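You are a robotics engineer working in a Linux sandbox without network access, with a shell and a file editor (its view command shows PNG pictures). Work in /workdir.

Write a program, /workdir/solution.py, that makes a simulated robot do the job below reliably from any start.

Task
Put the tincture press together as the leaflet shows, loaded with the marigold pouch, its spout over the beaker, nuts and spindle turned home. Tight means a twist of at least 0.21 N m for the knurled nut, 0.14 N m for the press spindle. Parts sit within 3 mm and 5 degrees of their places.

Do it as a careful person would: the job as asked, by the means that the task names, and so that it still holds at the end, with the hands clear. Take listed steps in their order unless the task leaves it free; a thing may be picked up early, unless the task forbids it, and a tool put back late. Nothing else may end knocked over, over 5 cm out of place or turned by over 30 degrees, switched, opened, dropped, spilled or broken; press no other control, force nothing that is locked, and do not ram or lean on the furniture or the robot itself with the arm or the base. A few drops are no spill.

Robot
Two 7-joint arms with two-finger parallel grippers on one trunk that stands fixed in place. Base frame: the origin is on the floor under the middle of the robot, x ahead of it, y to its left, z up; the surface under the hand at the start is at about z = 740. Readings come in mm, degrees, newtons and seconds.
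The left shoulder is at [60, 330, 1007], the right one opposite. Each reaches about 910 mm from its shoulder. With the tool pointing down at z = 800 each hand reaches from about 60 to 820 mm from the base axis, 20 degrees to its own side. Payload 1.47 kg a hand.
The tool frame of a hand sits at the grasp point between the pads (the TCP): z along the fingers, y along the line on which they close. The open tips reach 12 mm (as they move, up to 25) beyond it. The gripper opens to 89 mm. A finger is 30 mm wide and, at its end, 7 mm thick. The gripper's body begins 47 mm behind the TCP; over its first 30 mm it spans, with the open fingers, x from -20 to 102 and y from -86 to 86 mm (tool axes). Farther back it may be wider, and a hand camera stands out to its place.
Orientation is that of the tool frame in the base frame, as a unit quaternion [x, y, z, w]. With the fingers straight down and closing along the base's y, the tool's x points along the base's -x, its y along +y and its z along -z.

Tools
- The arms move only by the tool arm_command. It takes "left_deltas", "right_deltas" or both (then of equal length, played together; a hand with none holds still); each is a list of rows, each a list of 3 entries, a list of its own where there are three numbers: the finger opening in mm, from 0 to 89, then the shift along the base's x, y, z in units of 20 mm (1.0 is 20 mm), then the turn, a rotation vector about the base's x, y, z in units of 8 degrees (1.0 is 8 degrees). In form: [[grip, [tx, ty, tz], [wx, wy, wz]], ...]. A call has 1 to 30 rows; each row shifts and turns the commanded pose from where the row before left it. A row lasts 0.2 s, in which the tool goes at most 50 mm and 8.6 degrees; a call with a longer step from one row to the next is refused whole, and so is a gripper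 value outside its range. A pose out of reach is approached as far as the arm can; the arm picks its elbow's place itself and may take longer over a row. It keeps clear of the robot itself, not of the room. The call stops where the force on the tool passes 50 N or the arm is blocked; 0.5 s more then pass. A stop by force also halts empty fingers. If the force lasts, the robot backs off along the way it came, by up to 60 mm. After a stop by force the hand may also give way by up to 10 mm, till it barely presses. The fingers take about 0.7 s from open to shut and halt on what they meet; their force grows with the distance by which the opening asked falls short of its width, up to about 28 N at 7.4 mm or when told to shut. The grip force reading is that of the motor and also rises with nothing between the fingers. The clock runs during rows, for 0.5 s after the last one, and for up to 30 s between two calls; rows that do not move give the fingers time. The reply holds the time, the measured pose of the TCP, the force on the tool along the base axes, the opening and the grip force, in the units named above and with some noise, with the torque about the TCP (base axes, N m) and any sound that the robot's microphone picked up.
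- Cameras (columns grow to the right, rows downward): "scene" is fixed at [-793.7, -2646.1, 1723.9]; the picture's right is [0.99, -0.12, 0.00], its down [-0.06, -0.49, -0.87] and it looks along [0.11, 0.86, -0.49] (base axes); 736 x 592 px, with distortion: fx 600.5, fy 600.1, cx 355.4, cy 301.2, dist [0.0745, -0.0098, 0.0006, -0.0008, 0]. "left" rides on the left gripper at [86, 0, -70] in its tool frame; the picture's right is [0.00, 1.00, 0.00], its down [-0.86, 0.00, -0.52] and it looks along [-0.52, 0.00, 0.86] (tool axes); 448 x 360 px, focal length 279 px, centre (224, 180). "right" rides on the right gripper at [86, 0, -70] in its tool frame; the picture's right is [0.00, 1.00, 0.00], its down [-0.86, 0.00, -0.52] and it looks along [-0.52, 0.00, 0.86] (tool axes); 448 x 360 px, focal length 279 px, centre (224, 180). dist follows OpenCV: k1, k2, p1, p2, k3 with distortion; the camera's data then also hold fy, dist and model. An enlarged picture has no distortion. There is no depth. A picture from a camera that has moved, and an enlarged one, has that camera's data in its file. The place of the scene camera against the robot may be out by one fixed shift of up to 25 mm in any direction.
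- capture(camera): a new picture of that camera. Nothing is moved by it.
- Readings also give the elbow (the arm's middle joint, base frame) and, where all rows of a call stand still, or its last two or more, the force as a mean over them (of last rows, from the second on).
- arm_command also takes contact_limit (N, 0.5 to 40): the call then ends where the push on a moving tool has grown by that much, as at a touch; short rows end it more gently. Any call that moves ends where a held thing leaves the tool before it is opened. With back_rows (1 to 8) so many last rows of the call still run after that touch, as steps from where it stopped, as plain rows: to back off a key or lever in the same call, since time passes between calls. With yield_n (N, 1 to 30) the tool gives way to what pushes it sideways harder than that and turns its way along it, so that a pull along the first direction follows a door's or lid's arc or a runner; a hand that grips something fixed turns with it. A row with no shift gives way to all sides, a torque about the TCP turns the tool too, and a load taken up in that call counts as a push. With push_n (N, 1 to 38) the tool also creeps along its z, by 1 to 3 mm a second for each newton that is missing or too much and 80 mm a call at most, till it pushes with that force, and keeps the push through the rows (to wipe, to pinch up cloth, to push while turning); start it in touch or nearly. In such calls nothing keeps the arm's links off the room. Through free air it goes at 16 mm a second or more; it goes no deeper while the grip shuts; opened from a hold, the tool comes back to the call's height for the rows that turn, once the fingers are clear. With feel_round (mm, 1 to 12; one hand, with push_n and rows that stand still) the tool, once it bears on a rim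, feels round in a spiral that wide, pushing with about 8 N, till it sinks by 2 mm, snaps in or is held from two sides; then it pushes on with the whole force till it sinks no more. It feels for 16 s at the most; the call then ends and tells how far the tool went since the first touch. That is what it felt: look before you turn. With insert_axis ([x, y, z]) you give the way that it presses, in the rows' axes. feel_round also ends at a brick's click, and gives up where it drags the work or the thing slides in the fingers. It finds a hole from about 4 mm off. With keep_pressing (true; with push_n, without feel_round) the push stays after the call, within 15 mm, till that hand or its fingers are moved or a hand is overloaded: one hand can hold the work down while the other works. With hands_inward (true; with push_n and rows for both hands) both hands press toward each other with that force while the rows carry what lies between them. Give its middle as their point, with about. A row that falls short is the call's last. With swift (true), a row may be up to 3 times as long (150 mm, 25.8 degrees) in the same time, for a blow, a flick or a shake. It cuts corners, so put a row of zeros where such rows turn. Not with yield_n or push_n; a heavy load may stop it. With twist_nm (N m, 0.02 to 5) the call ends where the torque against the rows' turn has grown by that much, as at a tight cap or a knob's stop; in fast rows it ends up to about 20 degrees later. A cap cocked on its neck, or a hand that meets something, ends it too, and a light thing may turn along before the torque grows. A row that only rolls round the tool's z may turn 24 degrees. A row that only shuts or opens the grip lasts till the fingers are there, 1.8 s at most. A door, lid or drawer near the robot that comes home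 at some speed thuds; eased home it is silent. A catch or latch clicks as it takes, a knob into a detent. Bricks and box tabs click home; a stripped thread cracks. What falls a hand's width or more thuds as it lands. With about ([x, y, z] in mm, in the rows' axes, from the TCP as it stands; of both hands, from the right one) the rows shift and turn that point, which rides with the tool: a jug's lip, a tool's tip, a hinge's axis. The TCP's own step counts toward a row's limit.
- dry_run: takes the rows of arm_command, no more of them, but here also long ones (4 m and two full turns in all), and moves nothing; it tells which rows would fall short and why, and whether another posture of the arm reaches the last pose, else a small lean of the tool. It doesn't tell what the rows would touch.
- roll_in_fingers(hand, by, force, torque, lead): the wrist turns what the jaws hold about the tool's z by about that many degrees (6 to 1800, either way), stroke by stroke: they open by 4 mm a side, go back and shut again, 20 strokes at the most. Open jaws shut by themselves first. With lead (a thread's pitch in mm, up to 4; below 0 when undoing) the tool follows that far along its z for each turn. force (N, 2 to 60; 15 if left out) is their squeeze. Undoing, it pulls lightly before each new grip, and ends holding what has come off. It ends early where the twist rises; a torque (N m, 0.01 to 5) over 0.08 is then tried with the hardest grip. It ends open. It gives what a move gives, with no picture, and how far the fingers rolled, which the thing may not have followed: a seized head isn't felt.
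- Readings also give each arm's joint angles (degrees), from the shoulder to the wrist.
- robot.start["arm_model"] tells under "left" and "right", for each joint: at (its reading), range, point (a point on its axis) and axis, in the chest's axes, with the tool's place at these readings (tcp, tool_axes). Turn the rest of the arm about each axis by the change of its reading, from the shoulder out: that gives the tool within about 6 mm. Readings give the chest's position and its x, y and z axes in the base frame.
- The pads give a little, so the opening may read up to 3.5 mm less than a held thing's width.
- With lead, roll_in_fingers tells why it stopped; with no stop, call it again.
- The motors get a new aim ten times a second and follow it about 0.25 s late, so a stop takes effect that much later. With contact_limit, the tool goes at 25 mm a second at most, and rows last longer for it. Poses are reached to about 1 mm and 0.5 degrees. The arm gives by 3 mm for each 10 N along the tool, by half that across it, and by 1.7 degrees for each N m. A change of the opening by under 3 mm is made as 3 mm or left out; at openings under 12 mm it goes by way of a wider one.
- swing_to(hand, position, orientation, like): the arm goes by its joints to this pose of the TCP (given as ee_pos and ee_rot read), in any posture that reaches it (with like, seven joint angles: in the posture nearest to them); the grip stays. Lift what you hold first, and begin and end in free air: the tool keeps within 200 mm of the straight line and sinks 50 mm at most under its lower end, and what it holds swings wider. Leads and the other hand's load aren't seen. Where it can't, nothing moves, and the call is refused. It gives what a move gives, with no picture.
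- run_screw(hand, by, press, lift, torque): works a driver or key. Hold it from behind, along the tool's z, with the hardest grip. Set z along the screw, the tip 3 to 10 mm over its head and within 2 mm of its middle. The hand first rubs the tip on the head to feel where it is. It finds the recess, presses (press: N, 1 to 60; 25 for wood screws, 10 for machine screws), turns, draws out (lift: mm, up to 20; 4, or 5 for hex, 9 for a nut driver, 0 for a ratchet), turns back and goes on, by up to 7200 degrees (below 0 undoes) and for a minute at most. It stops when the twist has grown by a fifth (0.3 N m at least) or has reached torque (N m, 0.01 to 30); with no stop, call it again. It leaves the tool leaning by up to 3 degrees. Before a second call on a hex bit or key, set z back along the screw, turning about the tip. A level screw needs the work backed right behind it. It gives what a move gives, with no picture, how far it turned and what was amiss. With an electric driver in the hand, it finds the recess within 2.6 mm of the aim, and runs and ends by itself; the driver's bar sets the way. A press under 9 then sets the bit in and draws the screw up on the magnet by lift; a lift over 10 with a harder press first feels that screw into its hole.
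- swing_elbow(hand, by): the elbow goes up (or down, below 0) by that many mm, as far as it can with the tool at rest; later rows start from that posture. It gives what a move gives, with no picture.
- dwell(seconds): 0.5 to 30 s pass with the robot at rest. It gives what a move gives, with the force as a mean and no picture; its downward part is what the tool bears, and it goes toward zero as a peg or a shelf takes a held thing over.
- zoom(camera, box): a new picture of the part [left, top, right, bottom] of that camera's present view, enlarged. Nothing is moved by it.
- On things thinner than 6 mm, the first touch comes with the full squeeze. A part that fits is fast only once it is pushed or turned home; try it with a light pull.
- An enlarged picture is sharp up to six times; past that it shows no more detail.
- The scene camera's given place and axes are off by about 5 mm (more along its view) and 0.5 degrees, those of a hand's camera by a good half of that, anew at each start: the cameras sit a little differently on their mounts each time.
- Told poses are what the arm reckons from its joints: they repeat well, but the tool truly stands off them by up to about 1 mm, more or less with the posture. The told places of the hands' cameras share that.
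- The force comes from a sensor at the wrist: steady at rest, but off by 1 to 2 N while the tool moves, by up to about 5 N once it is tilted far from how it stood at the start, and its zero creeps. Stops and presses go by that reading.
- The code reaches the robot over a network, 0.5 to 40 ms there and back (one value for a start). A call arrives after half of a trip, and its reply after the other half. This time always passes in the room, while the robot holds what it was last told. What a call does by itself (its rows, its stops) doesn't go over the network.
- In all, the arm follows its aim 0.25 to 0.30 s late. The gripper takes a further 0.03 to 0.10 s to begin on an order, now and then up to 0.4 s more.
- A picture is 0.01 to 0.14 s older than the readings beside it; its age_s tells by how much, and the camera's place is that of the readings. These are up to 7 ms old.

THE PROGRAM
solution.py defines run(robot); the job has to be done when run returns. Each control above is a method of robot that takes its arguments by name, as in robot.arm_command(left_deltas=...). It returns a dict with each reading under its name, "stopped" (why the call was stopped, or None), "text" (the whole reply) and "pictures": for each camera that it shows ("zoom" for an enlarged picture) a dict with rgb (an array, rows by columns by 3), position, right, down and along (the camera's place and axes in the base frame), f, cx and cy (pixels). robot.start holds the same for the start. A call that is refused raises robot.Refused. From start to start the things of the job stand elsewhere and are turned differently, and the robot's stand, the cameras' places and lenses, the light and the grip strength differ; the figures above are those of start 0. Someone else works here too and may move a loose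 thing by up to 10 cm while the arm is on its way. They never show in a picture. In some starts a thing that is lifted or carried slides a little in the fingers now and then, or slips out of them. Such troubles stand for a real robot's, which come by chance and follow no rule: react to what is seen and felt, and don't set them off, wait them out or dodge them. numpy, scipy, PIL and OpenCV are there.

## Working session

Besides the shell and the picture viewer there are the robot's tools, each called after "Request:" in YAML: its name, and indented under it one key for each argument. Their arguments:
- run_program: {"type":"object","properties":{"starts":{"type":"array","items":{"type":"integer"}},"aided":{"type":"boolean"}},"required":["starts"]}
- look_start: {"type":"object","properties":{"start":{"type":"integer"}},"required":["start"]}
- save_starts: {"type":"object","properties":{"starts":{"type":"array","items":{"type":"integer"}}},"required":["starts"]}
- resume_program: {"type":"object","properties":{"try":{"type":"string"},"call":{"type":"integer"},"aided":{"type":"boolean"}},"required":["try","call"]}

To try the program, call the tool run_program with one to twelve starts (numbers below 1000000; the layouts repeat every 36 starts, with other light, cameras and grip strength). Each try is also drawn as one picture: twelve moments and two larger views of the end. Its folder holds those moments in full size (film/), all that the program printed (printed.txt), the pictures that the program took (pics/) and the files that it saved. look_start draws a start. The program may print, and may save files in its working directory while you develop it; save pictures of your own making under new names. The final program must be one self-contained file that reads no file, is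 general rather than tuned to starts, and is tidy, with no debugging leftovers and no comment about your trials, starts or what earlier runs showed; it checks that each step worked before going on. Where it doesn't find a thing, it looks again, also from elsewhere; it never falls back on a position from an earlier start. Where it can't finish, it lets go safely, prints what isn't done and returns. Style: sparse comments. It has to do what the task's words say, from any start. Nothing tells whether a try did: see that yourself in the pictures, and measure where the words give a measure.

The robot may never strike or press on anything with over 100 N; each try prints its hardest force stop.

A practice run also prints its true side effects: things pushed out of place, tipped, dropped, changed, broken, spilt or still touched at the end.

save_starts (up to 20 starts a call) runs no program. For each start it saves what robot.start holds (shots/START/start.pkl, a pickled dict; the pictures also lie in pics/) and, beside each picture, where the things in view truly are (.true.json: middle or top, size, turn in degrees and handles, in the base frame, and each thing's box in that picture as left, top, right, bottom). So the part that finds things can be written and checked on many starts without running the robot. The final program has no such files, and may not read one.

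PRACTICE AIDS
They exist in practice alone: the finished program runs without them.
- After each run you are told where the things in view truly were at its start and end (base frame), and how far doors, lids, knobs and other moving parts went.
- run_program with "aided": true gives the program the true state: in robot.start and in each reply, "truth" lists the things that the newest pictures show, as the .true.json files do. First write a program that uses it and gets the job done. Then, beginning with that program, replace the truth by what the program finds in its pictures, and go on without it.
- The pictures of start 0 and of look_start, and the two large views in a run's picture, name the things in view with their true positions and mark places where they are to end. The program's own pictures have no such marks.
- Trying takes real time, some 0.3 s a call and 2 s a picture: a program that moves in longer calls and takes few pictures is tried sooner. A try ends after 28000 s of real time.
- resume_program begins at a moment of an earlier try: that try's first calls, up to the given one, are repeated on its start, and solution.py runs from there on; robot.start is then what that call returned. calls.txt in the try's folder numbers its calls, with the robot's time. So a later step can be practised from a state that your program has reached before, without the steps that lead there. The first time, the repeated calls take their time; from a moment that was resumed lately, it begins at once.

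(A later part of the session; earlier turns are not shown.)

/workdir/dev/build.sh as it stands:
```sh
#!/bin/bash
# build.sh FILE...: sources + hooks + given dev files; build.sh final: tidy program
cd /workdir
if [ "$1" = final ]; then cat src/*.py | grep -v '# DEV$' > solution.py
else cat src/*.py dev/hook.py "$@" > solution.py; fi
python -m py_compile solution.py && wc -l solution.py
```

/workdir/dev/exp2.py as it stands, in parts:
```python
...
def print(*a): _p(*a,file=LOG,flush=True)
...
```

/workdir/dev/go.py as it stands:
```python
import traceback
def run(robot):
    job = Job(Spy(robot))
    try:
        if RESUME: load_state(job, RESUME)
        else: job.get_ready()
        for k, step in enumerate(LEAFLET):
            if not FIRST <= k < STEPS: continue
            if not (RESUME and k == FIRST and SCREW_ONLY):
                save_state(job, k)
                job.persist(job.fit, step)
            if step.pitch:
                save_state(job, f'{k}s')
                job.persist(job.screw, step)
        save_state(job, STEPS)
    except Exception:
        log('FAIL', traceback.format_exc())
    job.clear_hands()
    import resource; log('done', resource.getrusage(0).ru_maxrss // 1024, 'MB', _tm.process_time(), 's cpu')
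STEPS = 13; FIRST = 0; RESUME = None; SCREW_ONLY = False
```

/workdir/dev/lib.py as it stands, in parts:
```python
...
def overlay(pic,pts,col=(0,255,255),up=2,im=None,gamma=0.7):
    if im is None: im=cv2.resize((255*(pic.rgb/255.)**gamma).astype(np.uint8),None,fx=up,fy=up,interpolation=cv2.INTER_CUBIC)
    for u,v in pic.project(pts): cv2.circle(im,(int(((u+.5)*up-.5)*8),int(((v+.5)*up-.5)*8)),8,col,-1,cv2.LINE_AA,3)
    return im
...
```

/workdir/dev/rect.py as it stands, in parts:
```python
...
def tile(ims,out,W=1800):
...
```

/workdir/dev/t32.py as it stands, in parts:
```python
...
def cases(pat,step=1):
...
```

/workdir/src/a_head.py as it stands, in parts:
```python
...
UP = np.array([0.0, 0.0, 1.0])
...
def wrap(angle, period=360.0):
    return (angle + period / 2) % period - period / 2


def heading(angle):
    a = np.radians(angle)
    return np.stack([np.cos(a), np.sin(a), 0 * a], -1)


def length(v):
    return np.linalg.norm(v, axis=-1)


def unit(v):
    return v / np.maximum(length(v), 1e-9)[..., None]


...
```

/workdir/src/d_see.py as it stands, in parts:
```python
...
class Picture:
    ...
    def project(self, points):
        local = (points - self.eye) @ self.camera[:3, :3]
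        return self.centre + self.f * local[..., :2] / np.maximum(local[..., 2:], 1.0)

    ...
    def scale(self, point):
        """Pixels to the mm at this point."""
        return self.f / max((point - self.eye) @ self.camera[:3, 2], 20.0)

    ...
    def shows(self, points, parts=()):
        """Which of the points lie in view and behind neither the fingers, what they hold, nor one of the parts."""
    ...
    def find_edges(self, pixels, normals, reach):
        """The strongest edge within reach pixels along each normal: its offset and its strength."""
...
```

```bash
cd /workdir && cat src/h_job.py
```

```text
# ---------------------------------------------------------------- the job

HOVER = 65


def stood_back(tool):
    """The pose from which the camera looks nearly straight down on what was under the fingers."""
    return pose(-50 * heading(yaw_of(tool))) @ tool


class Thread:
    """A threaded part on its way home: where its axis is felt, how far it has to go and how hard it turns."""

    def __init__(self, step, part, home):
        self.step, self.part, self.pivot = step, part, np.array([*part.at[:2], home])
        self.to_go = self.length = step.sink / step.pitch * 360
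        self.twists, self.passes, self.best = [], 0, 0.0

    def place(self, angle, ahead=0):
        """The part's pose, turned clockwise by angle, once it has gone on by so many more degrees."""
        return pose(self.pivot + max(self.to_go - ahead, 0) * self.step.pitch / 360 * UP, -angle * UP)

    def done(self):
        # The pads slip over a knurl, and each slow pass draws it up a little more; the margin asked shrinks with them.
        return self.best > self.step.tight * max(1.3 - 0.04 * self.passes, 1) or self.passes > 24

    def feel(self, twist):
        self.twists.append(twist)
        self.best = max(self.best, np.mean(self.twists[-4:]))
        if sum(twist < 0.1 for twist in self.twists) > 9 or len(self.twists) > 90:
            self.passes += max(self.twists) > 0.15
            self.twists = []

    def stroke(self, arm, sweep):
        """Turns the gripped part clockwise, giving way to side forces and creeping wherever the twist rises."""
        hold, first = inverse(self.place(0)) @ arm.aim, yaw_of(arm.aim)
        angle, slack = 0.0, np.zeros(3)
        for _ in range(600):
            push = arm.force - arm.free_force
            twist = (arm.torque - arm.free_torque + np.cross(arm.tool[:3, 3] - self.pivot, push) / 1000)[2]
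            log("  turn", self.to_go, angle, push, round(twist, 3), self.best, self.passes, arm.gap, self.pivot[:2], arm.tool[2, 3], bool(arm.stopped))  # DEV
            if self.twists:
                self.feel(twist)
            else:
                ahead, across = heading(yaw_of(arm.aim)), heading(yaw_of(arm.aim) + 90)
                self.pivot += 0.08 * (push @ across) * across
                slack += apply(spin(angle), 0.08 * (push @ ahead) * ahead)
            rate, rows = (0.6, 1) if self.twists else (8, 9) if self.to_go > 200 else (1.2, 30)
            steps = [step for step in rate * np.arange(1, rows + 1) if angle + step < sweep + 0.1]
            if self.done() or not steps:
                break
            poses = [self.place(angle + step, step) @ pose(slack) @ hold for step in steps]
            if self.twists:
                arm.play(poses * 3)
            elif not arm.play(poses, twist_nm=0.1):
                self.twists = [0.0] * 4
            gone = wrap(first - angle - yaw_of(arm.aim))
            self.to_go, angle = self.to_go - gone, angle + gone
        self.twists, self.part.place = [], self.place(0)
        arm.grip(self.step.kind.width + 10)


class Job(Bench):
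    def __init__(self, robot):
        super().__init__(robot)
        self.threads, self.dropped = {}, set()
        self.taps = itertools.cycle(sorted((tap for tap in grid(span(2, 1), span(2, 1)) if tap.sum() % 2 == 0), key=length)[1:])

    def onto(self, step):
        return next(part for part in self.press if part.kind is step.onto)

    def seat(self, step):
        return self.onto(step).place @ pose(step.seat)

    def rise(self, step):
        """How far above its seat a part is brought in."""
        return max(step.depth + 25, TABLE + ROD_TOP + 20 - self.seat(step)[2, 3])

    def guides(self, step):
        """The parts that lead the step's part to its seat."""
        if step.onto is not BASE or step.kind is BEAKER:
            return [self.onto(step)]
        return [rod for rod in self.press[1:3] if length((rod.place - self.seat(step))[:2, 3]) < 100]

    def plan(self, step):
        """The part to take, how to carry it, and whether that is to its seat or only to a better place."""
        kind, options = step.kind, []
        for part in [part for part in self.loose if part.kind is kind]:
            if upright(part.place):
                target = Station(self.arms, kind, grips_of(kind)[0], [self.seat(step)], self.prisms(but=part), 9, self.rise(step))
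                cost, carry, direct = self.way(part, grips_of(kind), target, self.prisms(but=part))
                options.append((cost, part, carry, direct))
            else:
                cost, carry = self.righting(part)
                options.append((cost + 500, part, carry, False))
        if not options:
            raise Lost(f"no {kind.name} was found")
        cost, part, carry, direct = min(options, key=lambda option: option[0])
        log("PLAN", kind.name, "direct" if direct else "RELAY", cost, carry.arm.hand, carry.width, tool_angles(carry.source @ carry.hold), tool_angles(carry.target @ carry.hold), carry.source[:3, 3], carry.target[:3, 3], lean_of(carry.source), lean_of(carry.target))  # DEV
        if np.isinf(cost):
            raise Trouble(f"no arm can bring the {kind.name} to its place")
        return part, carry, direct

    def way(self, part, grips, target, prisms):
        """The cost of bringing the part to the target, the first carry, and whether that is the only one."""
        sources = [Station(self.arms, part.kind, grip, [part.place], prisms) for grip in grips]
        carry = best_carry(sources[0], target)
        options = [(carry.cost, carry, True)]
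        if carry.cost > 120 and not (part.kind.rack and upright(part.place)):
            for place in self.free_places(part, lean_of(part.place), (part.at + self.press[0].at) / 2 - (100, 0, 0), 80):
                between = [Station(self.arms, part.kind, grip, [place], prisms) for grip in grips]
                carry = min(map(best_carry, sources, between), key=lambda carry: carry.cost)
                options.append((carry.cost + best_carry(between[0], target).cost + 40, carry, False))
        return min(options, key=lambda option: option[0])

    def righting(self, part):
        """The cost of standing a part up again, in its rack or on the table, and the first carry."""
        kind, grips = part.kind, [waist_grip(part, *waist) for waist in part.kind.waists]
        prisms = np.vstack([self.prisms(but=part), block(0, 1200, -800, 800, TABLE + 2)])
        if kind.rack:
            standing = [other for other in self.loose if upright(other.place)]
            places = [rack.place for rack in self.racks if rack.kind is kind and not any(crowds(rack, other) for other in standing)]
        else:
            places = self.free_places(part, 0, (450, 0.7 * part.at[1], TABLE), 12)
        if not places:
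            raise Trouble(f"there is no room to stand the {kind.name} up")
        costs, rests = map(np.array, zip(*(release(part, hold) for hold in grips[0].holds)))
        target = Station(self.arms, kind, grips[0]._replace(holds=rests @ grips[0].holds), places, prisms, 9, kind.lift + 20)
        target.costs += costs[:, None]
        cost, carry, direct = self.way(part, grips, target, prisms)
        return cost, carry._replace(target=carry.target @ release(part, carry.hold)[1]) if direct else carry

    def free_places(self, part, tilt, near, count):
        """Places on the bare table, not far from near, where the part could rest at this tilt."""
        prisms, corners = self.prisms(but=part), part.shape.corners()
        turns = np.array([part.kind.lying(tilt, yaw, np.zeros(3)) for yaw in range(0, 360 if 10 < tilt < 170 else part.kind.period or 1, 45)])
        spots = self.free_table[self.free_table[:, 3] > length(apply(turns[0], corners)[:, :2]).max() + 15, :3]
        spots = spots[np.argsort(length(spots - near))]
        places = (pose(spots * (1, 1, 0))[:, None] @ turns).reshape(-1, 4, 4)
        free = (place for place in places if gaps(as_balls(apply(place, corners)), prisms).min() > 25)
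        return list(itertools.islice(free, 0, 3 * count, 3))

    def follow_press(self, pictures):
        """Makes sure that the press still stands where it did; returns the little by which the pictures shift it."""
        frame = [Part(part.kind, part.place) for part in self.press[:3]]
        score = locate(frame, pictures, self.press[3:] + self.loose)
        log("frame", score, vec(inverse(self.press[0].place) @ frame[0].place)); keep(pictures[0], "frame", frame + self.press[3:])  # DEV
        if score < 0.2:
            raise Lost("the press is not where it was")
        return frame[0].place @ inverse(self.press[0].place)

    def measure_seat(self, step, carry):
        """Goes through the carry's last stretch with the hand empty; returns the seat as that hand sees it."""
        arm, guides, radius = carry.arm, self.guides(step), max(step.kind.radius + 6, 16)
        over, entry = raised(carry.target, self.rise(step)) @ carry.hold, raised(self.seat(step), step.depth)
        turn, marks = inverse(self.seat(step)) @ carry.target, [apply(entry, grid((-radius, radius), (-radius, radius), (-20, 10)))]
        stands = [stood_back(over)]
        if len(guides) > 1:
            marks = [apply(rod.place, grid((-12, 12), (-12, 12), (ROD_TOP - 20, ROD_TOP + 10))) for rod in guides]
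            stands = [stood_back(pose((rod.at - over[:3, 3]) * (1, 1, 0)) @ over) for rod in guides]
        wholes, pictures = [], []
        for stand in stands:
            self.go(arm, stand, afresh=not pictures)
            arm.grip(step.kind.width + 9)
            wholes.append(arm.capture())
            pictures += [arm.close_up(mark) for mark in marks]
        shift = self.follow_press(wholes + pictures)
        for part in self.press:
            part.place = shift @ part.place
        self.go(arm, raised(self.seat(step) @ turn, step.depth + 25) @ carry.hold)
        pictures += [arm.close_up(mark) for mark in marks]
        seen, others = [Part(guide.kind, guide.place) for guide in guides], [part for part in self.parts() if part not in guides]
        score = min(locate([part], pictures, others, sag=1) for part in seen)
        before, after = (np.array([part.at for part in parts]) for parts in (guides, seen))
        swing = wrap(bearing(after[-1] - after[0]) - bearing(before[-1] - before[0]))
        seat = pose((after - before).mean(0)) @ self.seat(step) @ spin(swing) @ turn
        if step.onto is HEAD:
            seat = seen[0].place @ turn
        log("seat", score, vec(inverse(self.seat(step)) @ seat @ inverse(turn)), seat[:3, 3], length(after[-1] - after[0]), off(seen[0])); [keep(p, "seat", seen + others) for p in pictures]  # DEV
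        if score < 0.2:
            raise Lost(f"the seat of the {step.kind.name} is not where it was")
        return seat

    def take(self, part, carry):
        """Grips the part and lifts it; False if it stands so far off that the hold should be chosen anew."""
        arm, hold, kind, others = carry.arm, carry.hold, part.kind, self.parts(but=part)
        part.place, planned = carry.source, carry.source[:3, 3]
        self.go(arm, raised(part.place @ hold, HOVER), afresh=True)
        arm.grip(carry.width + PLAY)
        pictures = [arm.close_up(part.outline(12))]
        score = locate([part], pictures, others, 9)
        log("hover", kind.name, score, part.at - planned, off(part)); keep(pictures[0], "hover", part)  # DEV
        if kind in self.dropped and self.lies_otherwise(part, score, pictures):
            return False
        if score < 0.3:
            self.loose.remove(part)
            raise Lost(f"the {kind.name} is not where it was")
        if length(part.at - planned) > 7:
            return False
        arm.move([raised(part.place @ hold, 45)])
        if arm.probe(-45, 3.5, (0, 3)):
            if arm.tool[2, 3] > (part.place @ hold)[2, 3] + 2:
                raise Lost(f"something is in the way at the {kind.name}")
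            arm.move([raised(arm.aim, 1)])
        pictures.append(arm.close_up(part.outline(5)))
        seen = Part(kind, part.place)
        score = locate([seen], pictures[1:], others, 3)
        log("low", score, seen.at - part.at, off(seen)); keep(pictures[1], "low", seen)  # DEV
        if score < 0.25 or length(seen.at - part.at) > 3:
            raise Lost(f"the {kind.name} is not where it was")
        refine([part], pictures, others, (1, 1, 1, 0, 0, part.turning), (1.5, 1, 0.6, 0.5))
        arm.grip(carry.width - kind.squeeze)
        if arm.effort < 10:
            arm.grip(arm.opening - 3)
        grasp = inverse(hold)
        grasp[::2, 3] = apply(inverse(arm.tool), part.at)[::2]
        log("grip", arm.gap, arm.effort, arm.force, "grasp", (grasp - inverse(hold))[:3, 3], "y", apply(inverse(arm.tool), part.at)[1] - grasp[1, 3])  # DEV
        if not arm.holds(carry.width):
            arm.grip(carry.width + PLAY)
            raise Lost(f"the fingers missed the {kind.name}")
        self.loose.remove(part)
        arm.load, arm.width, arm.grasp, arm.source = part, carry.width, grasp, part.place
        if arm.probe(kind.lift, 12):
            raise Trouble(f"the {kind.name} is stuck")
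        self.check_load(arm)
        return True

    def lies_otherwise(self, part, score, pictures):
        """Whether close pictures show a part that was dropped at another tilt than thought; if so, its pose is put right."""
        kind, others, tilt = part.kind, self.parts(but=part), lean_of(part.place)
        patch = part.middle + flat_changes(14, 2)[:, :3]
        fits = [(score + 0.1, part)]
        for lie in (0, *kind.lies) if not kind.rack else ():
            if abs(lie - tilt) > 10:
                other = spot_lying(kind, lie, patch, pictures, others, 1.5)
                fits.append((locate([other], pictures, others, 3) + 0.1 * (lie == 0), other))
        log("lies", [(round(float(fit[0]), 2), round(lean_of(fit[1].place))) for fit in fits])  # DEV
        score, best = max(fits, key=lambda fit: fit[0])
        if score > 0.4:
            part.place = best.place
        return abs(lean_of(part.place) - tilt) > 10

    def check_load(self, arm):
        if locate_load(arm, [arm.close_up(arm.load.outline(8))]) < 0.25:
            raise Trouble(f"the {arm.load.kind.name} sits askew in the fingers")

    def let_go(self, arm):
        part, arm.load = arm.load, None
        # Eased off by steps, the pouch drops straight down.
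        for play in {POUCH: (-5, -2, 1, 9), PAN: (15,)}.get(part.kind, (9,)):
            arm.grip(arm.width + play)
        return part

    def set_down(self, arm, place):
        """Stands the load on the table or in its rack."""
        kind = arm.load.kind
        self.go(arm, raised(place, kind.lift + 15) @ inverse(arm.grasp))
        locate_load(arm, [arm.close_up(arm.load.outline(8))])
        if kind.rack and upright(place):
            self.insert(arm, place, kind.rack.prisms(place)[:, -1].max() - place[2, 3])
        else:
            arm.move([raised(place, 25) @ inverse(arm.grasp)])
            arm.probe(-31, 3, (0, 12))
        part = self.let_go(arm)
        part.place = place
        self.loose.append(part)
        arm.move([raised(arm.aim, 45)])

    def mount(self, arm, step, seat):
        """Carries the load to the press and brings it down on its seat."""
        def over_seat(height):
            return raised(seat, height) @ inverse(arm.grasp)

        self.go(arm, stood_back(over_seat(self.rise(step))))
        self.follow_press([arm.capture()])
        self.check_load(arm)
        self.go(arm, over_seat(self.rise(step)))
        if self.rise(step) > step.depth + 25:
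            if arm.probe(step.depth + 25 - self.rise(step), 5):
                raise Trouble(f"something is in the way of the {step.kind.name}")
            self.check_load(arm)
        self.insert(arm, seat, step.depth)

    def insert(self, arm, seat, depth):
        """Brings the load down on the seat; where it stands on a rim or jams, it tries again a little to the side."""
        first = arm.grasp
        for tap in itertools.chain([(0, 0)], itertools.islice(self.taps, 12)):
            arm.settle(pose((*tap, depth + 5)) @ seat @ inverse(arm.grasp), apply(arm.grasp, (0, 0, 0)))
            arm.tare()
            log("  entry", tap, vec(inverse(raised(seat, depth + 5)) @ arm.load.place), off(arm.load))  # DEV
            if self.lower(arm, seat, depth):
                return
            if arm.probe(seat[2, 3] + depth + 15 - arm.load.at[2], 12):
                break
            self.check_load(arm)
            if length(turn_between(first, arm.grasp)) > 5:
                break
        raise Trouble(f"the {arm.load.kind.name} did not go down to its seat")

    def lower(self, arm, seat, depth):
        """Lowers the load, giving way where it rubs; False if it does not reach the seat."""
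        def height():
            return arm.load.at[2] - seat[2, 3]

        # A part that spans both rods swings in the fingers before a touch is felt, so it is watched on the way.
        watched = arm.load.kind in (PAN, BAR)
        stops, limit, given, levelled, stalls = [depth - 5, depth - 15] * watched + [-3], 3.0, np.zeros(3), 0, 0
        for _ in range(18):
            before = height()
            way = next(stop for stop in stops if stop < before - 2) - before
            touched = arm.probe(way, limit - (watched and before > depth - 3), (max(before - depth + 4, 2), 7 * (before + way < 0)))
            log("  down", height(), touched, arm.force - arm.free_force, (arm.load.at - seat[:3, 3])[:2])  # DEV
            if height() < 5.5:
                return True
            stalls, on_rim = (stalls + 1) * (before - height() < 2), height() > depth - 2.5 - 2 * watched
            arm.play([raised(arm.aim, -touched)] * 3)
            push = arm.force - arm.free_force
            log("  stall", height(), push, arm.torque - arm.free_torque)  # DEV
            if watched:
                locate_load(arm, [arm.close_up(arm.load.outline(8))])
            lean, guided = lean_of(arm.load.place) * watched, height() < depth - 12
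            if stalls > 3 or levelled + lean > (11 if guided else 2.5):
                break
            if guided and lean > 1.5:
                levelled += lean
                log("  level", lean)  # DEV
                arm.play([turned(arm.aim, np.degrees(np.cross(arm.load.place[:3, 2], UP)), arm.load.at)] * 3, contact_limit=5)
            elif length(push[:2]) > max(1.2, 0.5 * push[2]) and length(given) < 3:
                aside = np.round(unit(push * (1, 1, 0)))
                given += aside
                arm.play([pose(aside + UP) @ arm.aim] * 2)
            elif push[2] > 0.6 and on_rim:
                break
            elif push[2] > 0.6 and touched:
                limit = min(limit + 1.5, 4.5 if watched else 9)
                arm.play([raised(arm.aim, 2)] * 2)
        return False

    def leave(self, arm, step, seat):
        self.let_go(arm)
        arm.move(list(arm.within_reach(np.array([raised(arm.aim, height) for height in (30, HOVER)]))))
        if not self.confirm(arm, step.kind, raised(seat, -step.sink)):
            raise Lost(f"the {step.kind.name} does not sit in its place")

    def confirm(self, arm, kind, home):
        """Counts a part as mounted if the hand over its home, or else a little aside, sees it there."""
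        pictures = []
        for aside in (False, True):
            if aside:
                self.go(arm, stood_back(raised(arm.aim, 40)))
            part = Part(kind, home)
            pictures.append(arm.close_up(part.outline(8)))
            score = locate([part], pictures, self.parts(), 3, len(pictures) - 1)
            log("LEFT", part.kind.name, score, vec(inverse(home) @ part.place), off(part)); keep(pictures[-1], "left", [part, *self.press])  # DEV
            if score > 0.3 and length(part.at - home[:3, 3]) < 4.5:
                self.press.append(part)
                return True
        return False

    def found_seated(self, step):
        """Looks whether a part that is nowhere on the table has got to its seat after all."""
        seat = self.seat(step)
        station = Station(self.arms, step.kind, grips_of(step.kind)[0], [seat], self.prisms(), 9, self.rise(step))
        carry = best_carry(station, station)
        self.go(carry.arm, raised(carry.target @ carry.hold, HOVER), afresh=True)
        carry.arm.grip(carry.width + PLAY)
        return self.confirm(carry.arm, step.kind, seat if step.pitch else raised(seat, -step.sink))

    def fit(self, step):
        """Puts the step's part in its place; a threaded one stays in the hand."""
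        if step.onto is HEAD:
            self.find_head()
        if step.kind in self.missing() and self.found_seated(step):
            return None
        for _ in range(6):
            part, carry, direct = self.plan(step)
            seat = self.measure_seat(step, carry) if direct else None
            if not self.take(part, carry):
                continue
            if direct:
                self.mount(carry.arm, step, seat)
                return None if step.pitch else self.leave(carry.arm, step, seat)
            self.set_down(carry.arm, carry.target)
            if not upright(carry.source):
                self.survey(self.overviews())
        raise Trouble(f"the {step.kind.name} could not be taken")

    def thread_of(self, step):
        if step not in self.threads:
            self.threads[step] = Thread(step, self.press[-1], self.seat(step)[2, 3] - step.sink)
        return self.threads[step]

    def start_thread(self, arm, step):
        """Gives the part that has just been set on its thread a first turn before letting go of it."""
        part, arm.load = arm.load, None
        tools = np.array([turned(arm.aim, -angle * UP, part.at) for angle in range(10, 190, 10)])
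        free = np.isfinite(strain(arm, tools, part.kind.width + 10, self.prisms(), 35))
        self.press.append(part)
        arm.grip(0)
        self.thread_of(step).stroke(arm, 10 * np.argmin([*free, False]))
        arm.move([raised(arm.aim, 35)])

    def screw(self, step):
        """Turns the part that was fitted last clockwise, stroke by stroke, till it is tight."""
        for arm in self.arms:
            if arm.load:
                self.start_thread(arm, step)
        thread, part, kind = self.thread_of(step), self.press[-1], step.kind
        arm, start, sweep = best_stroke(self.arms, Part(kind, pose(thread.pivot)), self.prisms(but=part))
        hold = pose(-thread.pivot) @ start
        self.go(arm, raised(thread.place(0) @ hold, 35), afresh=True)
        arm.grip(kind.width + 10)
        seen, pictures = Part(kind, thread.place(0)), [arm.close_up(part.outline(12))]
        score, first = locate([seen], pictures, self.parts(but=part), 6), 0
        lean = seen.at - thread.place(0)[:3, 3]
        log("SCREW", arm.hand, tool_angles(start), sweep, score, lean, off(seen)); keep(pictures[0], "screw", [seen, *self.press[:-1]])  # DEV
        if score < 0.25:
            raise Trouble(f"the {kind.name} does not sit on its thread")
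        if length(lean) < 3.5:
            thread.pivot += lean
        else:
            # Fingers that close along the lean set it upright.
            first = min(range(0, sweep, 10), key=lambda angle: abs(lean @ heading(yaw_of(start) - angle)))
            arm.grip(kind.width + 20)
        self.go(arm, raised(thread.place(first) @ hold, 30))
        if arm.probe(-30, 4):
            raise Trouble(f"the fingers can't get round the {kind.name}")
        for _ in range(120):
            arm.tare()
            arm.grip(0)
            if not arm.holds(kind.width):
                raise Trouble(f"the fingers missed the {kind.name}")
            thread.stroke(arm, sweep - first)
            if thread.done():
                log("TIGHT", kind.name, thread.best, thread.passes, thread.to_go)  # DEV
                if thread.best < step.tight:
                    print(f"The fingers slip over the {kind.name} at {thread.best:.2f} N m; it may not be tight.")
                return arm.move([raised(arm.aim, 35)])
            if thread.to_go < -600 and not thread.passes:
                thread.to_go = thread.length
                break
            back, first = (yaw_of(start) - yaw_of(arm.aim) + 30) % 360 - 30, 0
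            arm.move([thread.place(angle) @ hold for angle in np.linspace(back, 0, 2 + int(abs(back) / 8.3))[1:]])
        raise Trouble(f"the {kind.name} does not get tight")

    def find_head(self):
        """Measures how the square on top of the spindle is turned."""
        self.press = [part for part in self.press if part.kind is not HEAD]
        spindle = next(part for part in self.press if part.kind is SPINDLE)
        head, arm, pictures = Part(HEAD, raised(spindle.place, 99)), min(self.arms, key=lambda arm: arm.aim[2, 3]), []
        out = bearing(head.at - arm.shoulder)
        for yaw in (out - 70, out + 70):
            self.go(arm, tool_pose(head.at + 75 * UP - 25 * heading(yaw), yaw, 15))
            pictures.append(arm.close_up(head.outline(12)))
        locate([spindle], pictures, self.parts(), sag=1)
        head.place = raised(spindle.place, 99)
        face(head, pictures, 0.4)
        refine([head], pictures, self.parts(), (0.3, 0.3, 0.3, 0, 0, 3), (0.8, 0.5, 0.4))
        log("HEAD", rating([head], pictures, self.parts()), yaw_of(head.place), off(spindle)); [keep(p, "head", [spindle, head]) for p in pictures]  # DEV
        self.press.append(head)

    def withdraw(self, arm):
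        """Frees a hand: it rises slowly till it is clear, and puts back what it holds."""
        if not arm.load:
            arm.grip(max(arm.opening, arm.gap + 8 * (arm.opening < arm.gap - 1)))
        lowest = arm.load.at[2] if arm.load else arm.tool[2, 3] - 25
        at_press = any(length((arm.tool[:3, 3] - base.at)[:2]) < 130 for base in self.press[:1])
        if arm.probe(max(0, (TABLE + ROD_TOP + 20 if at_press else TABLE + 60) - lowest), 12) and arm.load:
            self.loose.append(self.let_go(arm))
            self.withdraw(arm)
            raise Lost(f"the {self.loose[-1].kind.name} was let go where it stuck")
        if arm.load:
            self.set_down(arm, arm.source)

    def persist(self, action, step):
        """Does the action; after trouble it frees the hands, looks anew if need be, and begins again."""
        trouble = None
        for _ in range(8):
            try:
                if trouble:
                    for arm in self.arms:
                        self.withdraw(arm)
                    if isinstance(trouble, Lost):
                        self.dropped.add(step.kind)
                        self.survey(self.overviews())
                return action(step)
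            except (Trouble, self.robot.Refused) as new:
                log("TROUBLE", repr(new), [a.tool[:3, 3] for a in self.arms], truth_of(step.kind))  # DEV
                trouble = new
        raise trouble

    def unload(self, arm):
        """Lowers what a hand still holds till it rests on something, and lets go."""
        if arm.load:
            arm.probe(TABLE - 5 - arm.load.at[2], 3)
            self.loose.append(self.let_go(arm))
            self.withdraw(arm)

    def clear_hands(self):
        for action, arm in itertools.product((self.withdraw, self.unload, self.park), self.arms):
            try:
                action(arm)
            except (Trouble, self.robot.Refused) as trouble:
                print(f"While putting the {arm.hand} hand away: {trouble}.")
```

```bash
cd /workdir/dev && cat t32.py t33.py view.py t30.py t29.py; ls ../runs | tail -12
```

```text
from view import *
import re
def cases(pat,step=1):
    for d in sorted(glob.glob('/workdir/runs/'+pat)):
        n=0
        for l in open(d+'/log.txt'):
            m=re.match(r'\[(\d+) .*\] hover marigold.*ERR.*yaw (-?[\d.]+) tilt 0',l)
            if m:
                n+=1
                if n%step==0:
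                    p=getk(glob.glob(f'{d}/k*_{m[1]}_hover.pkl')[0]); yield d,p,p.parts[0],float(m[2])
if __name__=='__main__':
    A=np.arange(0,360,2.); rs=np.arange(17,23.5,.05); S=0; prof=[]
    for d,p,part,yaw in cases('044*',2):
        T=pose(part.at)@spin(yaw); pts=apply(T,(heading(A)[:,None]*rs[:,None]+42.3*UP).reshape(-1,3)).reshape(len(A),len(rs),3)
        im=sample(p.tone,p.project(pts)); g=length(np.gradient(ndimage.gaussian_filter1d(im,2,axis=1),axis=1))
        far=heading(A+yaw)@unit((p.eye-part.at)*(1,1,0))>-0.1
        r=rs[g.argmax(1)]; r[~far]=np.nan; prof.append(r)
    prof=np.array(prof); r=np.nanmedian(prof,0); print(np.isnan(r).sum()); ok=~np.isnan(r)
    r=np.interp(A,A[ok],r[ok],period=360); F=np.fft.rfft(r)/len(r)
    for k in range(22): print(k,round(abs(F[k])*(2 if k else 1),2),round(np.degrees(np.angle(F[k]))),end=' | ')
    print(); print(r.round(1))
from t32 import *
from scipy.optimize import least_squares
A=np.arange(0,360,2.); rs=np.arange(18.6,21.2,.05); prof=[]
for d,p,part,yaw in cases('044*',2):
    T=pose(part.at)@spin(yaw); pts=apply(T,(heading(A)[:,None]*rs[:,None]+42.3*UP).reshape(-1,3)).reshape(len(A),len(rs),3)
    im=sample(p.tone,p.project(pts)); g=length(np.gradient(ndimage.gaussian_filter1d(im,2,axis=1),axis=1))
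    far=heading(A+yaw)@unit((p.eye-part.at)*(1,1,0))>-0.1
    r=rs[g.argmax(1)]; r[~far]=np.nan; prof.append(r)
r=np.nanmedian(prof,0); t=np.radians(A); best=[]
def model(x,k,m): return x[0]+x[1]*np.cos(t)+x[2]*np.sin(t)+x[3]*np.sin(k*t+x[4]+x[5]*np.sin(m*t+x[6]))
for k in (12,13,14):
  for m in (2,3,4):
    for d in range(6):
      for c in range(6):
        s=least_squares(lambda x:model(x,k,m)-r,[19.9,0,0,.4,d,1.5,c],loss='soft_l1',f_scale=.1); best.append((s.cost,k,m,s.x))
best.sort(key=lambda b:b[0]); print(best[0],[b[:3] for b in best[::30][:4]]); print((model(best[0][3],*best[0][1:3])-r).round(1))
from lib import *
KINDS = {k.name: k for k in (BASE, ROD, HEAD, *(s.kind for s in LEAFLET))}
def getk(f,arm=None):
    p=kept(f,arm); d=pickle.load(open(f,'rb'))
    p.parts=[Part(KINDS[n],T) for n,T in (p.extra or [])]
    if d.get('load'):
        n,g=d['load']; same=[q for q in p.parts if q.kind.name==n and length(q.at-(p.tool@g)[:3,3])<15]
        p.load,p.grasp=(same[0] if same else Part(KINDS[n],p.tool@g)),g
    return p
if __name__=='__main__':
    ims=[]
    for k in sys.argv[3:]:
        for f in sorted(glob.glob(f'/workdir/runs/{sys.argv[1]}/k{k}*.pkl')):
            p=getk(f); up=float(sys.argv[2])
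            im=overlay(p,p.edges_of(p.parts)[0],up=up) if p.parts else p.rgb.copy()
            cv2.putText(im,f.split('/')[-1][:-4],(4,14),0,.5,(255,255,0),1); ims.append(im)
    tile(ims,'/tmp/a.png')
from view import *
import re
R=[]
for d in sorted(glob.glob(f'/workdir/runs/{sys.argv[1]}')):
    for l in open(d+'/log.txt'):
        m=re.match(r'\[(\d+) .*load marigold.*yaw (-?[\d.]+) tilt (\d+)/([\d.]+)',l)
        if m: call,yaw,tl=int(m[1]),float(m[2]),int(m[3])
        m=re.search(r'DROP (\w+) \[(.*?)\] \[(.*?)\] tilt (\d+) (-?\d+) ([\d.]+) (.*)',l)
        if m:
            T=pickle.load(open(glob.glob(f'{d}/k*_{call}_load.pkl')[0],'rb'))['tool']
            R.append((d[-3:],m[1],round(float((yaw-yaw_of(T))%360)),int(m[5]),float(m[6]),tl,*map(float,m[3].split())))
for r in sorted(R,key=lambda r:(r[0],r[2])): print(*r,end=' | ')
import pickle; pickle.dump(R,open('/tmp/R.pkl','wb'))
import glob,re,sys,collections,numpy as np
D=collections.defaultdict(list)
for f in sorted(glob.glob(f'/workdir/runs/{sys.argv[1]}/log.txt')):
    for l in open(f):
        m=re.search(r'DROP (\w+) \[(.*?)\] \[(.*?)\] tilt (\d+) (-?\d+) ([\d.]+) (.*)',l)
        if m: D[m[1]].append((*map(float,m[2].split()),*map(float,m[3].split()),int(m[5]),float(m[6]),m[7],f.split('/')[-2][9:]))
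for k,v in sorted(D.items()):
    a=np.array([x[:4] for x in v]); r=np.hypot(*a[:,:2].T)
    print(k,len(v),'mean',a[:,:2].mean(0).round(1),'rms',np.sqrt((a[:,:2]**2).mean(0)).round(1),'r>2.3:',(r>2.3).sum(),'max',r.max().round(1),' '.join(f'{y:.0f}' for y in a[:,1]))
if len(sys.argv)>2:
    for k in sys.argv[2]:
        for x in D[k][::int(sys.argv[3])]: print(k,x[7],x[:2],x[2:4],x[4],x[5],x[6].replace(', ',' ')[:170])
043_start23
043_start24
043_start25
043_start26
043_start27
043_start28
044_start156
044_start20
044_start21
044_start23
044_start25
044_start26
```

```bash
cd /workdir && dev/build.sh dev/go.py && cd dev && cat lib.py | head -40 && cat > t34.py <<'EOF'
from t32 import *
def wave(angle):
    a=np.radians(angle); return 0.39*np.sin(13*a+2.23+1.98*np.sin(3*a+4.7))
def fold_yaw(part,picture):
    angles=np.arange(0,360,3.); out=heading(angles); points=part.at+42.3*UP+19.8*out
    pixels=picture.project(points); across=picture.project(points+out)-pixels
    offset,strength=picture.find_edges(pixels,unit(across),0.9*picture.scale(part.at))
    w=picture.shows(points)*strength**2/(strength**2+0.12**2)
    miss=offset/length(across)-wave(angles-np.arange(360)[:,None])
    basis=np.column_stack([out[:,:2],np.ones(len(out))])*w[:,None]
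    left=(miss*w).T-basis@np.linalg.lstsq(basis,(miss*w).T,rcond=None)[0]
    cost=np.minimum(np.abs(left),0.3).sum(0)/w.sum()
    return cost
E=[]
for d,p,part,yaw in cases(sys.argv[1],int(sys.argv[2])):
    c=fold_yaw(part,p); b=c.argmin(); far=np.abs(wrap(np.arange(360)-b))>12
    E.append((wrap(b-yaw),c[b],c[far].min())); print(d[-12:],round(p.scale(part.at),1),np.round(E[-1],2),wrap(np.flatnonzero(far)[c[far].argmin()]-b))
E=np.array(E); print((np.abs(E[:,0])>5).sum(),len(E))
EOF
python t34.py "044*" 4; python t34.py "04[123]*" 1
```

```text
1935 solution.py
import glob,pickle,sys
sys.path.insert(0,'/workdir/dev')
for _f in sorted(glob.glob('/workdir/src/*.py')): exec(compile(open(_f).read(),_f,'exec'))
from rect import tile
def log(*a): pass
def keep(*a): pass
def off(p): return ""
np.set_printoptions(suppress=True,precision=2,linewidth=170)
def loadpic(f,mount=None):
    d=pickle.load(open(f,'rb')); T=np.eye(4); T[:3,:3]=Rotation.from_quat(d['ee_rot']).as_matrix(); T[:3,3]=d['ee_pos']
    return Picture(d,T,d['gap'],mount)
def overlay(pic,pts,col=(0,255,255),up=2,im=None,gamma=0.7):
    if im is None: im=cv2.resize((255*(pic.rgb/255.)**gamma).astype(np.uint8),None,fx=up,fy=up,interpolation=cv2.INTER_CUBIC)
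    for u,v in pic.project(pts): cv2.circle(im,(int(((u+.5)*up-.5)*8),int(((v+.5)*up-.5)*8)),8,col,-1,cv2.LINE_AA,3)
    return im
def loadmosaic(f,mount=None):
    d=pickle.load(open(f,'rb')); T=np.eye(4); T[:3,:3]=Rotation.from_quat(d['ee_rot']).as_matrix(); T[:3,3]=d['ee_pos']
    d['rgb']=np.vstack([np.hstack([cv2.imdecode(t['rgb'],1) for t in r]) for r in d['tiles']])
    return Picture(d,T,d['gap'],mount)
class FakeArm:
    def __init__(s,hand='left'): s.hand=hand; s.mount=np.eye(4); s.table_tint=np.zeros(2); s.tool=np.eye(4); s.gap=89; s.load=s.grasp=None
def kept(f,arm=None):
    d=pickle.load(open(f,'rb'))
    if arm is None: arm=FakeArm(d['hand']); arm.mount=d['mount']; arm.table_tint=d['tint']
    arm.camera=inverse(d['tool'])@d['told']; arm.gap=d['gap']; t=d['told']; arm.tool=d['tool']
    p=Picture(dict(rgb=cv2.imdecode(d['png'],1),f=d['f'],cx=d['centre'][0]+.5,cy=d['centre'][1]+.5,right=t[:3,0],down=t[:3,1],along=t[:3,2],position=t[:3,3]),arm)
    p.gap0=d['gap']; p.extra=d.get('extra'); return p
def vec(T): return np.r_[T[:3,3],Rotation.from_matrix(T[:3,:3]).as_rotvec(degrees=True)]
044_start156 4.2 [-1.   0.2  0.2] 67.0
044_start156 4.3 [2.   0.19 0.2 ] 112.0
044_start156 4.4 [-1.    0.17  0.19] 112.0
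044_start156 4.2 [41.    0.21  0.21] 66.0
044_start156 4.2 [113.    0.2   0.2] 134.0
044_start156 4.2 [-114.     0.2    0.2] -113.0
/044_start20 4.4 [0.   0.18 0.19] -112.0
/044_start20 4.4 [0.   0.15 0.17] 112.0
/044_start20 4.4 [1.   0.14 0.18] 112.0
/044_start20 4.4 [-1.    0.17  0.18] 114.0
/044_start20 4.4 [0.   0.19 0.19] -112.0
/044_start20 4.4 [0.   0.17 0.18] 113.0
/044_start21 4.2 [1.   0.19 0.2 ] 113.0
/044_start21 4.2 [-1.    0.17  0.18] -40.0
/044_start21 4.2 [0.   0.19 0.2 ] -113.0
/044_start21 4.2 [-113.     0.2    0.2] -179.0
/044_start21 4.1 [0.   0.13 0.16] 113.0
/044_start21 4.2 [0.   0.17 0.18] 112.0
/044_start23 4.1 [-1.    0.2   0.21] -42.0
/044_start23 4.1 [-1.    0.2   0.21] 69.0
/044_start23 4.1 [68.    0.22  0.22] 113.0
/044_start23 4.1 [0.   0.09 0.16] 109.0
/044_start23 4.1 [-1.    0.21  0.22] 111.0
/044_start23 4.1 [-1.    0.2   0.22] -176.0
/044_start25 4.2 [0.   0.18 0.2 ] 112.0
/044_start25 4.2 [-1.    0.19  0.2 ] 113.0
/044_start25 4.2 [1.   0.19 0.19] 113.0
/044_start25 4.2 [0.  0.2 0.2] -112.0
/044_start25 4.2 [114.     0.19   0.19] 134.0
/044_start25 4.2 [0.   0.19 0.2 ] 113.0
/044_start26 4.3 [0.   0.16 0.18] 110.0
/044_start26 4.4 [0.   0.17 0.18] 112.0
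/044_start26 4.3 [1.   0.16 0.17] 112.0
/044_start26 4.3 [0.   0.14 0.17] 109.0
/044_start26 4.3 [0.   0.15 0.18] 113.0
/044_start26 4.3 [-1.    0.15  0.17] -113.0
6 36
041_start153 4.0 [158.     0.21   0.22] 113.0
041_start156 4.3 [0.   0.19 0.19] 107.0
041_start156 4.0 [20.    0.21  0.22] -114.0
041_start157 4.1 [176.     0.22   0.22] 38.0
041_start158 4.0 [91.    0.21  0.22] 112.0
041_start159 4.1 [-107.      0.21    0.21] -42.0
041_start160 4.0 [-106.      0.22    0.23] 76.0
041_start161 4.0 [147.     0.2    0.21] 108.0
041_start191 4.0 [105.     0.22   0.23] 110.0
/042_start19 3.9 [0.   0.07 0.17] -112.0
s/042_start4 3.8 [0.   0.07 0.17] 112.0
s/042_start6 3.7 [0.   0.06 0.15] 112.0
s/042_start6 4.2 [0.   0.19 0.21] -42.0
/043_start19 4.1 [0.   0.09 0.16] 111.0
/043_start20 4.1 [1.   0.2  0.21] 108.0
/043_start21 4.1 [0.   0.19 0.21] -113.0
/043_start23 4.0 [0.   0.09 0.17] 41.0
/043_start24 4.4 [-2.    0.18  0.19] 113.0
/043_start24 4.1 [1.   0.2  0.22] -108.0
/043_start25 4.0 [0.   0.06 0.14] 112.0
/043_start26 4.0 [0.   0.07 0.17] 112.0
/043_start27 4.0 [106.     0.23   0.23] 109.0
/043_start27 4.0 [1.   0.17 0.21] -112.0
/043_start28 4.4 [0.   0.16 0.2 ] -108.0
9 24
```

```bash
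cd /workdir/dev && cat > t35.py <<'EOF'
from t32 import *
def wave(angle):
    a=np.radians(angle); return 0.39*np.sin(13*a+2.23+1.98*np.sin(3*a+4.7))
ims=[]
for d,p,part,yaw in list(cases('043*'))[:9]:
    A=np.arange(0,360,6.); pts=part.at+42.3*UP+(19.8+wave(A-yaw))[:,None]*heading(A)
    im=overlay(p,pts,up=2,gamma=1); c=(p.project(part.at+42.3*UP)*2).astype(int)
    im=im[max(c[1]-240,0):c[1]+260,max(c[0]-250,0):c[0]+250]; ims.append(cv2.resize(im,(500,500)))
tile(ims,'/tmp/a.png')
EOF
python t35.py
```

```text
(no output)
```

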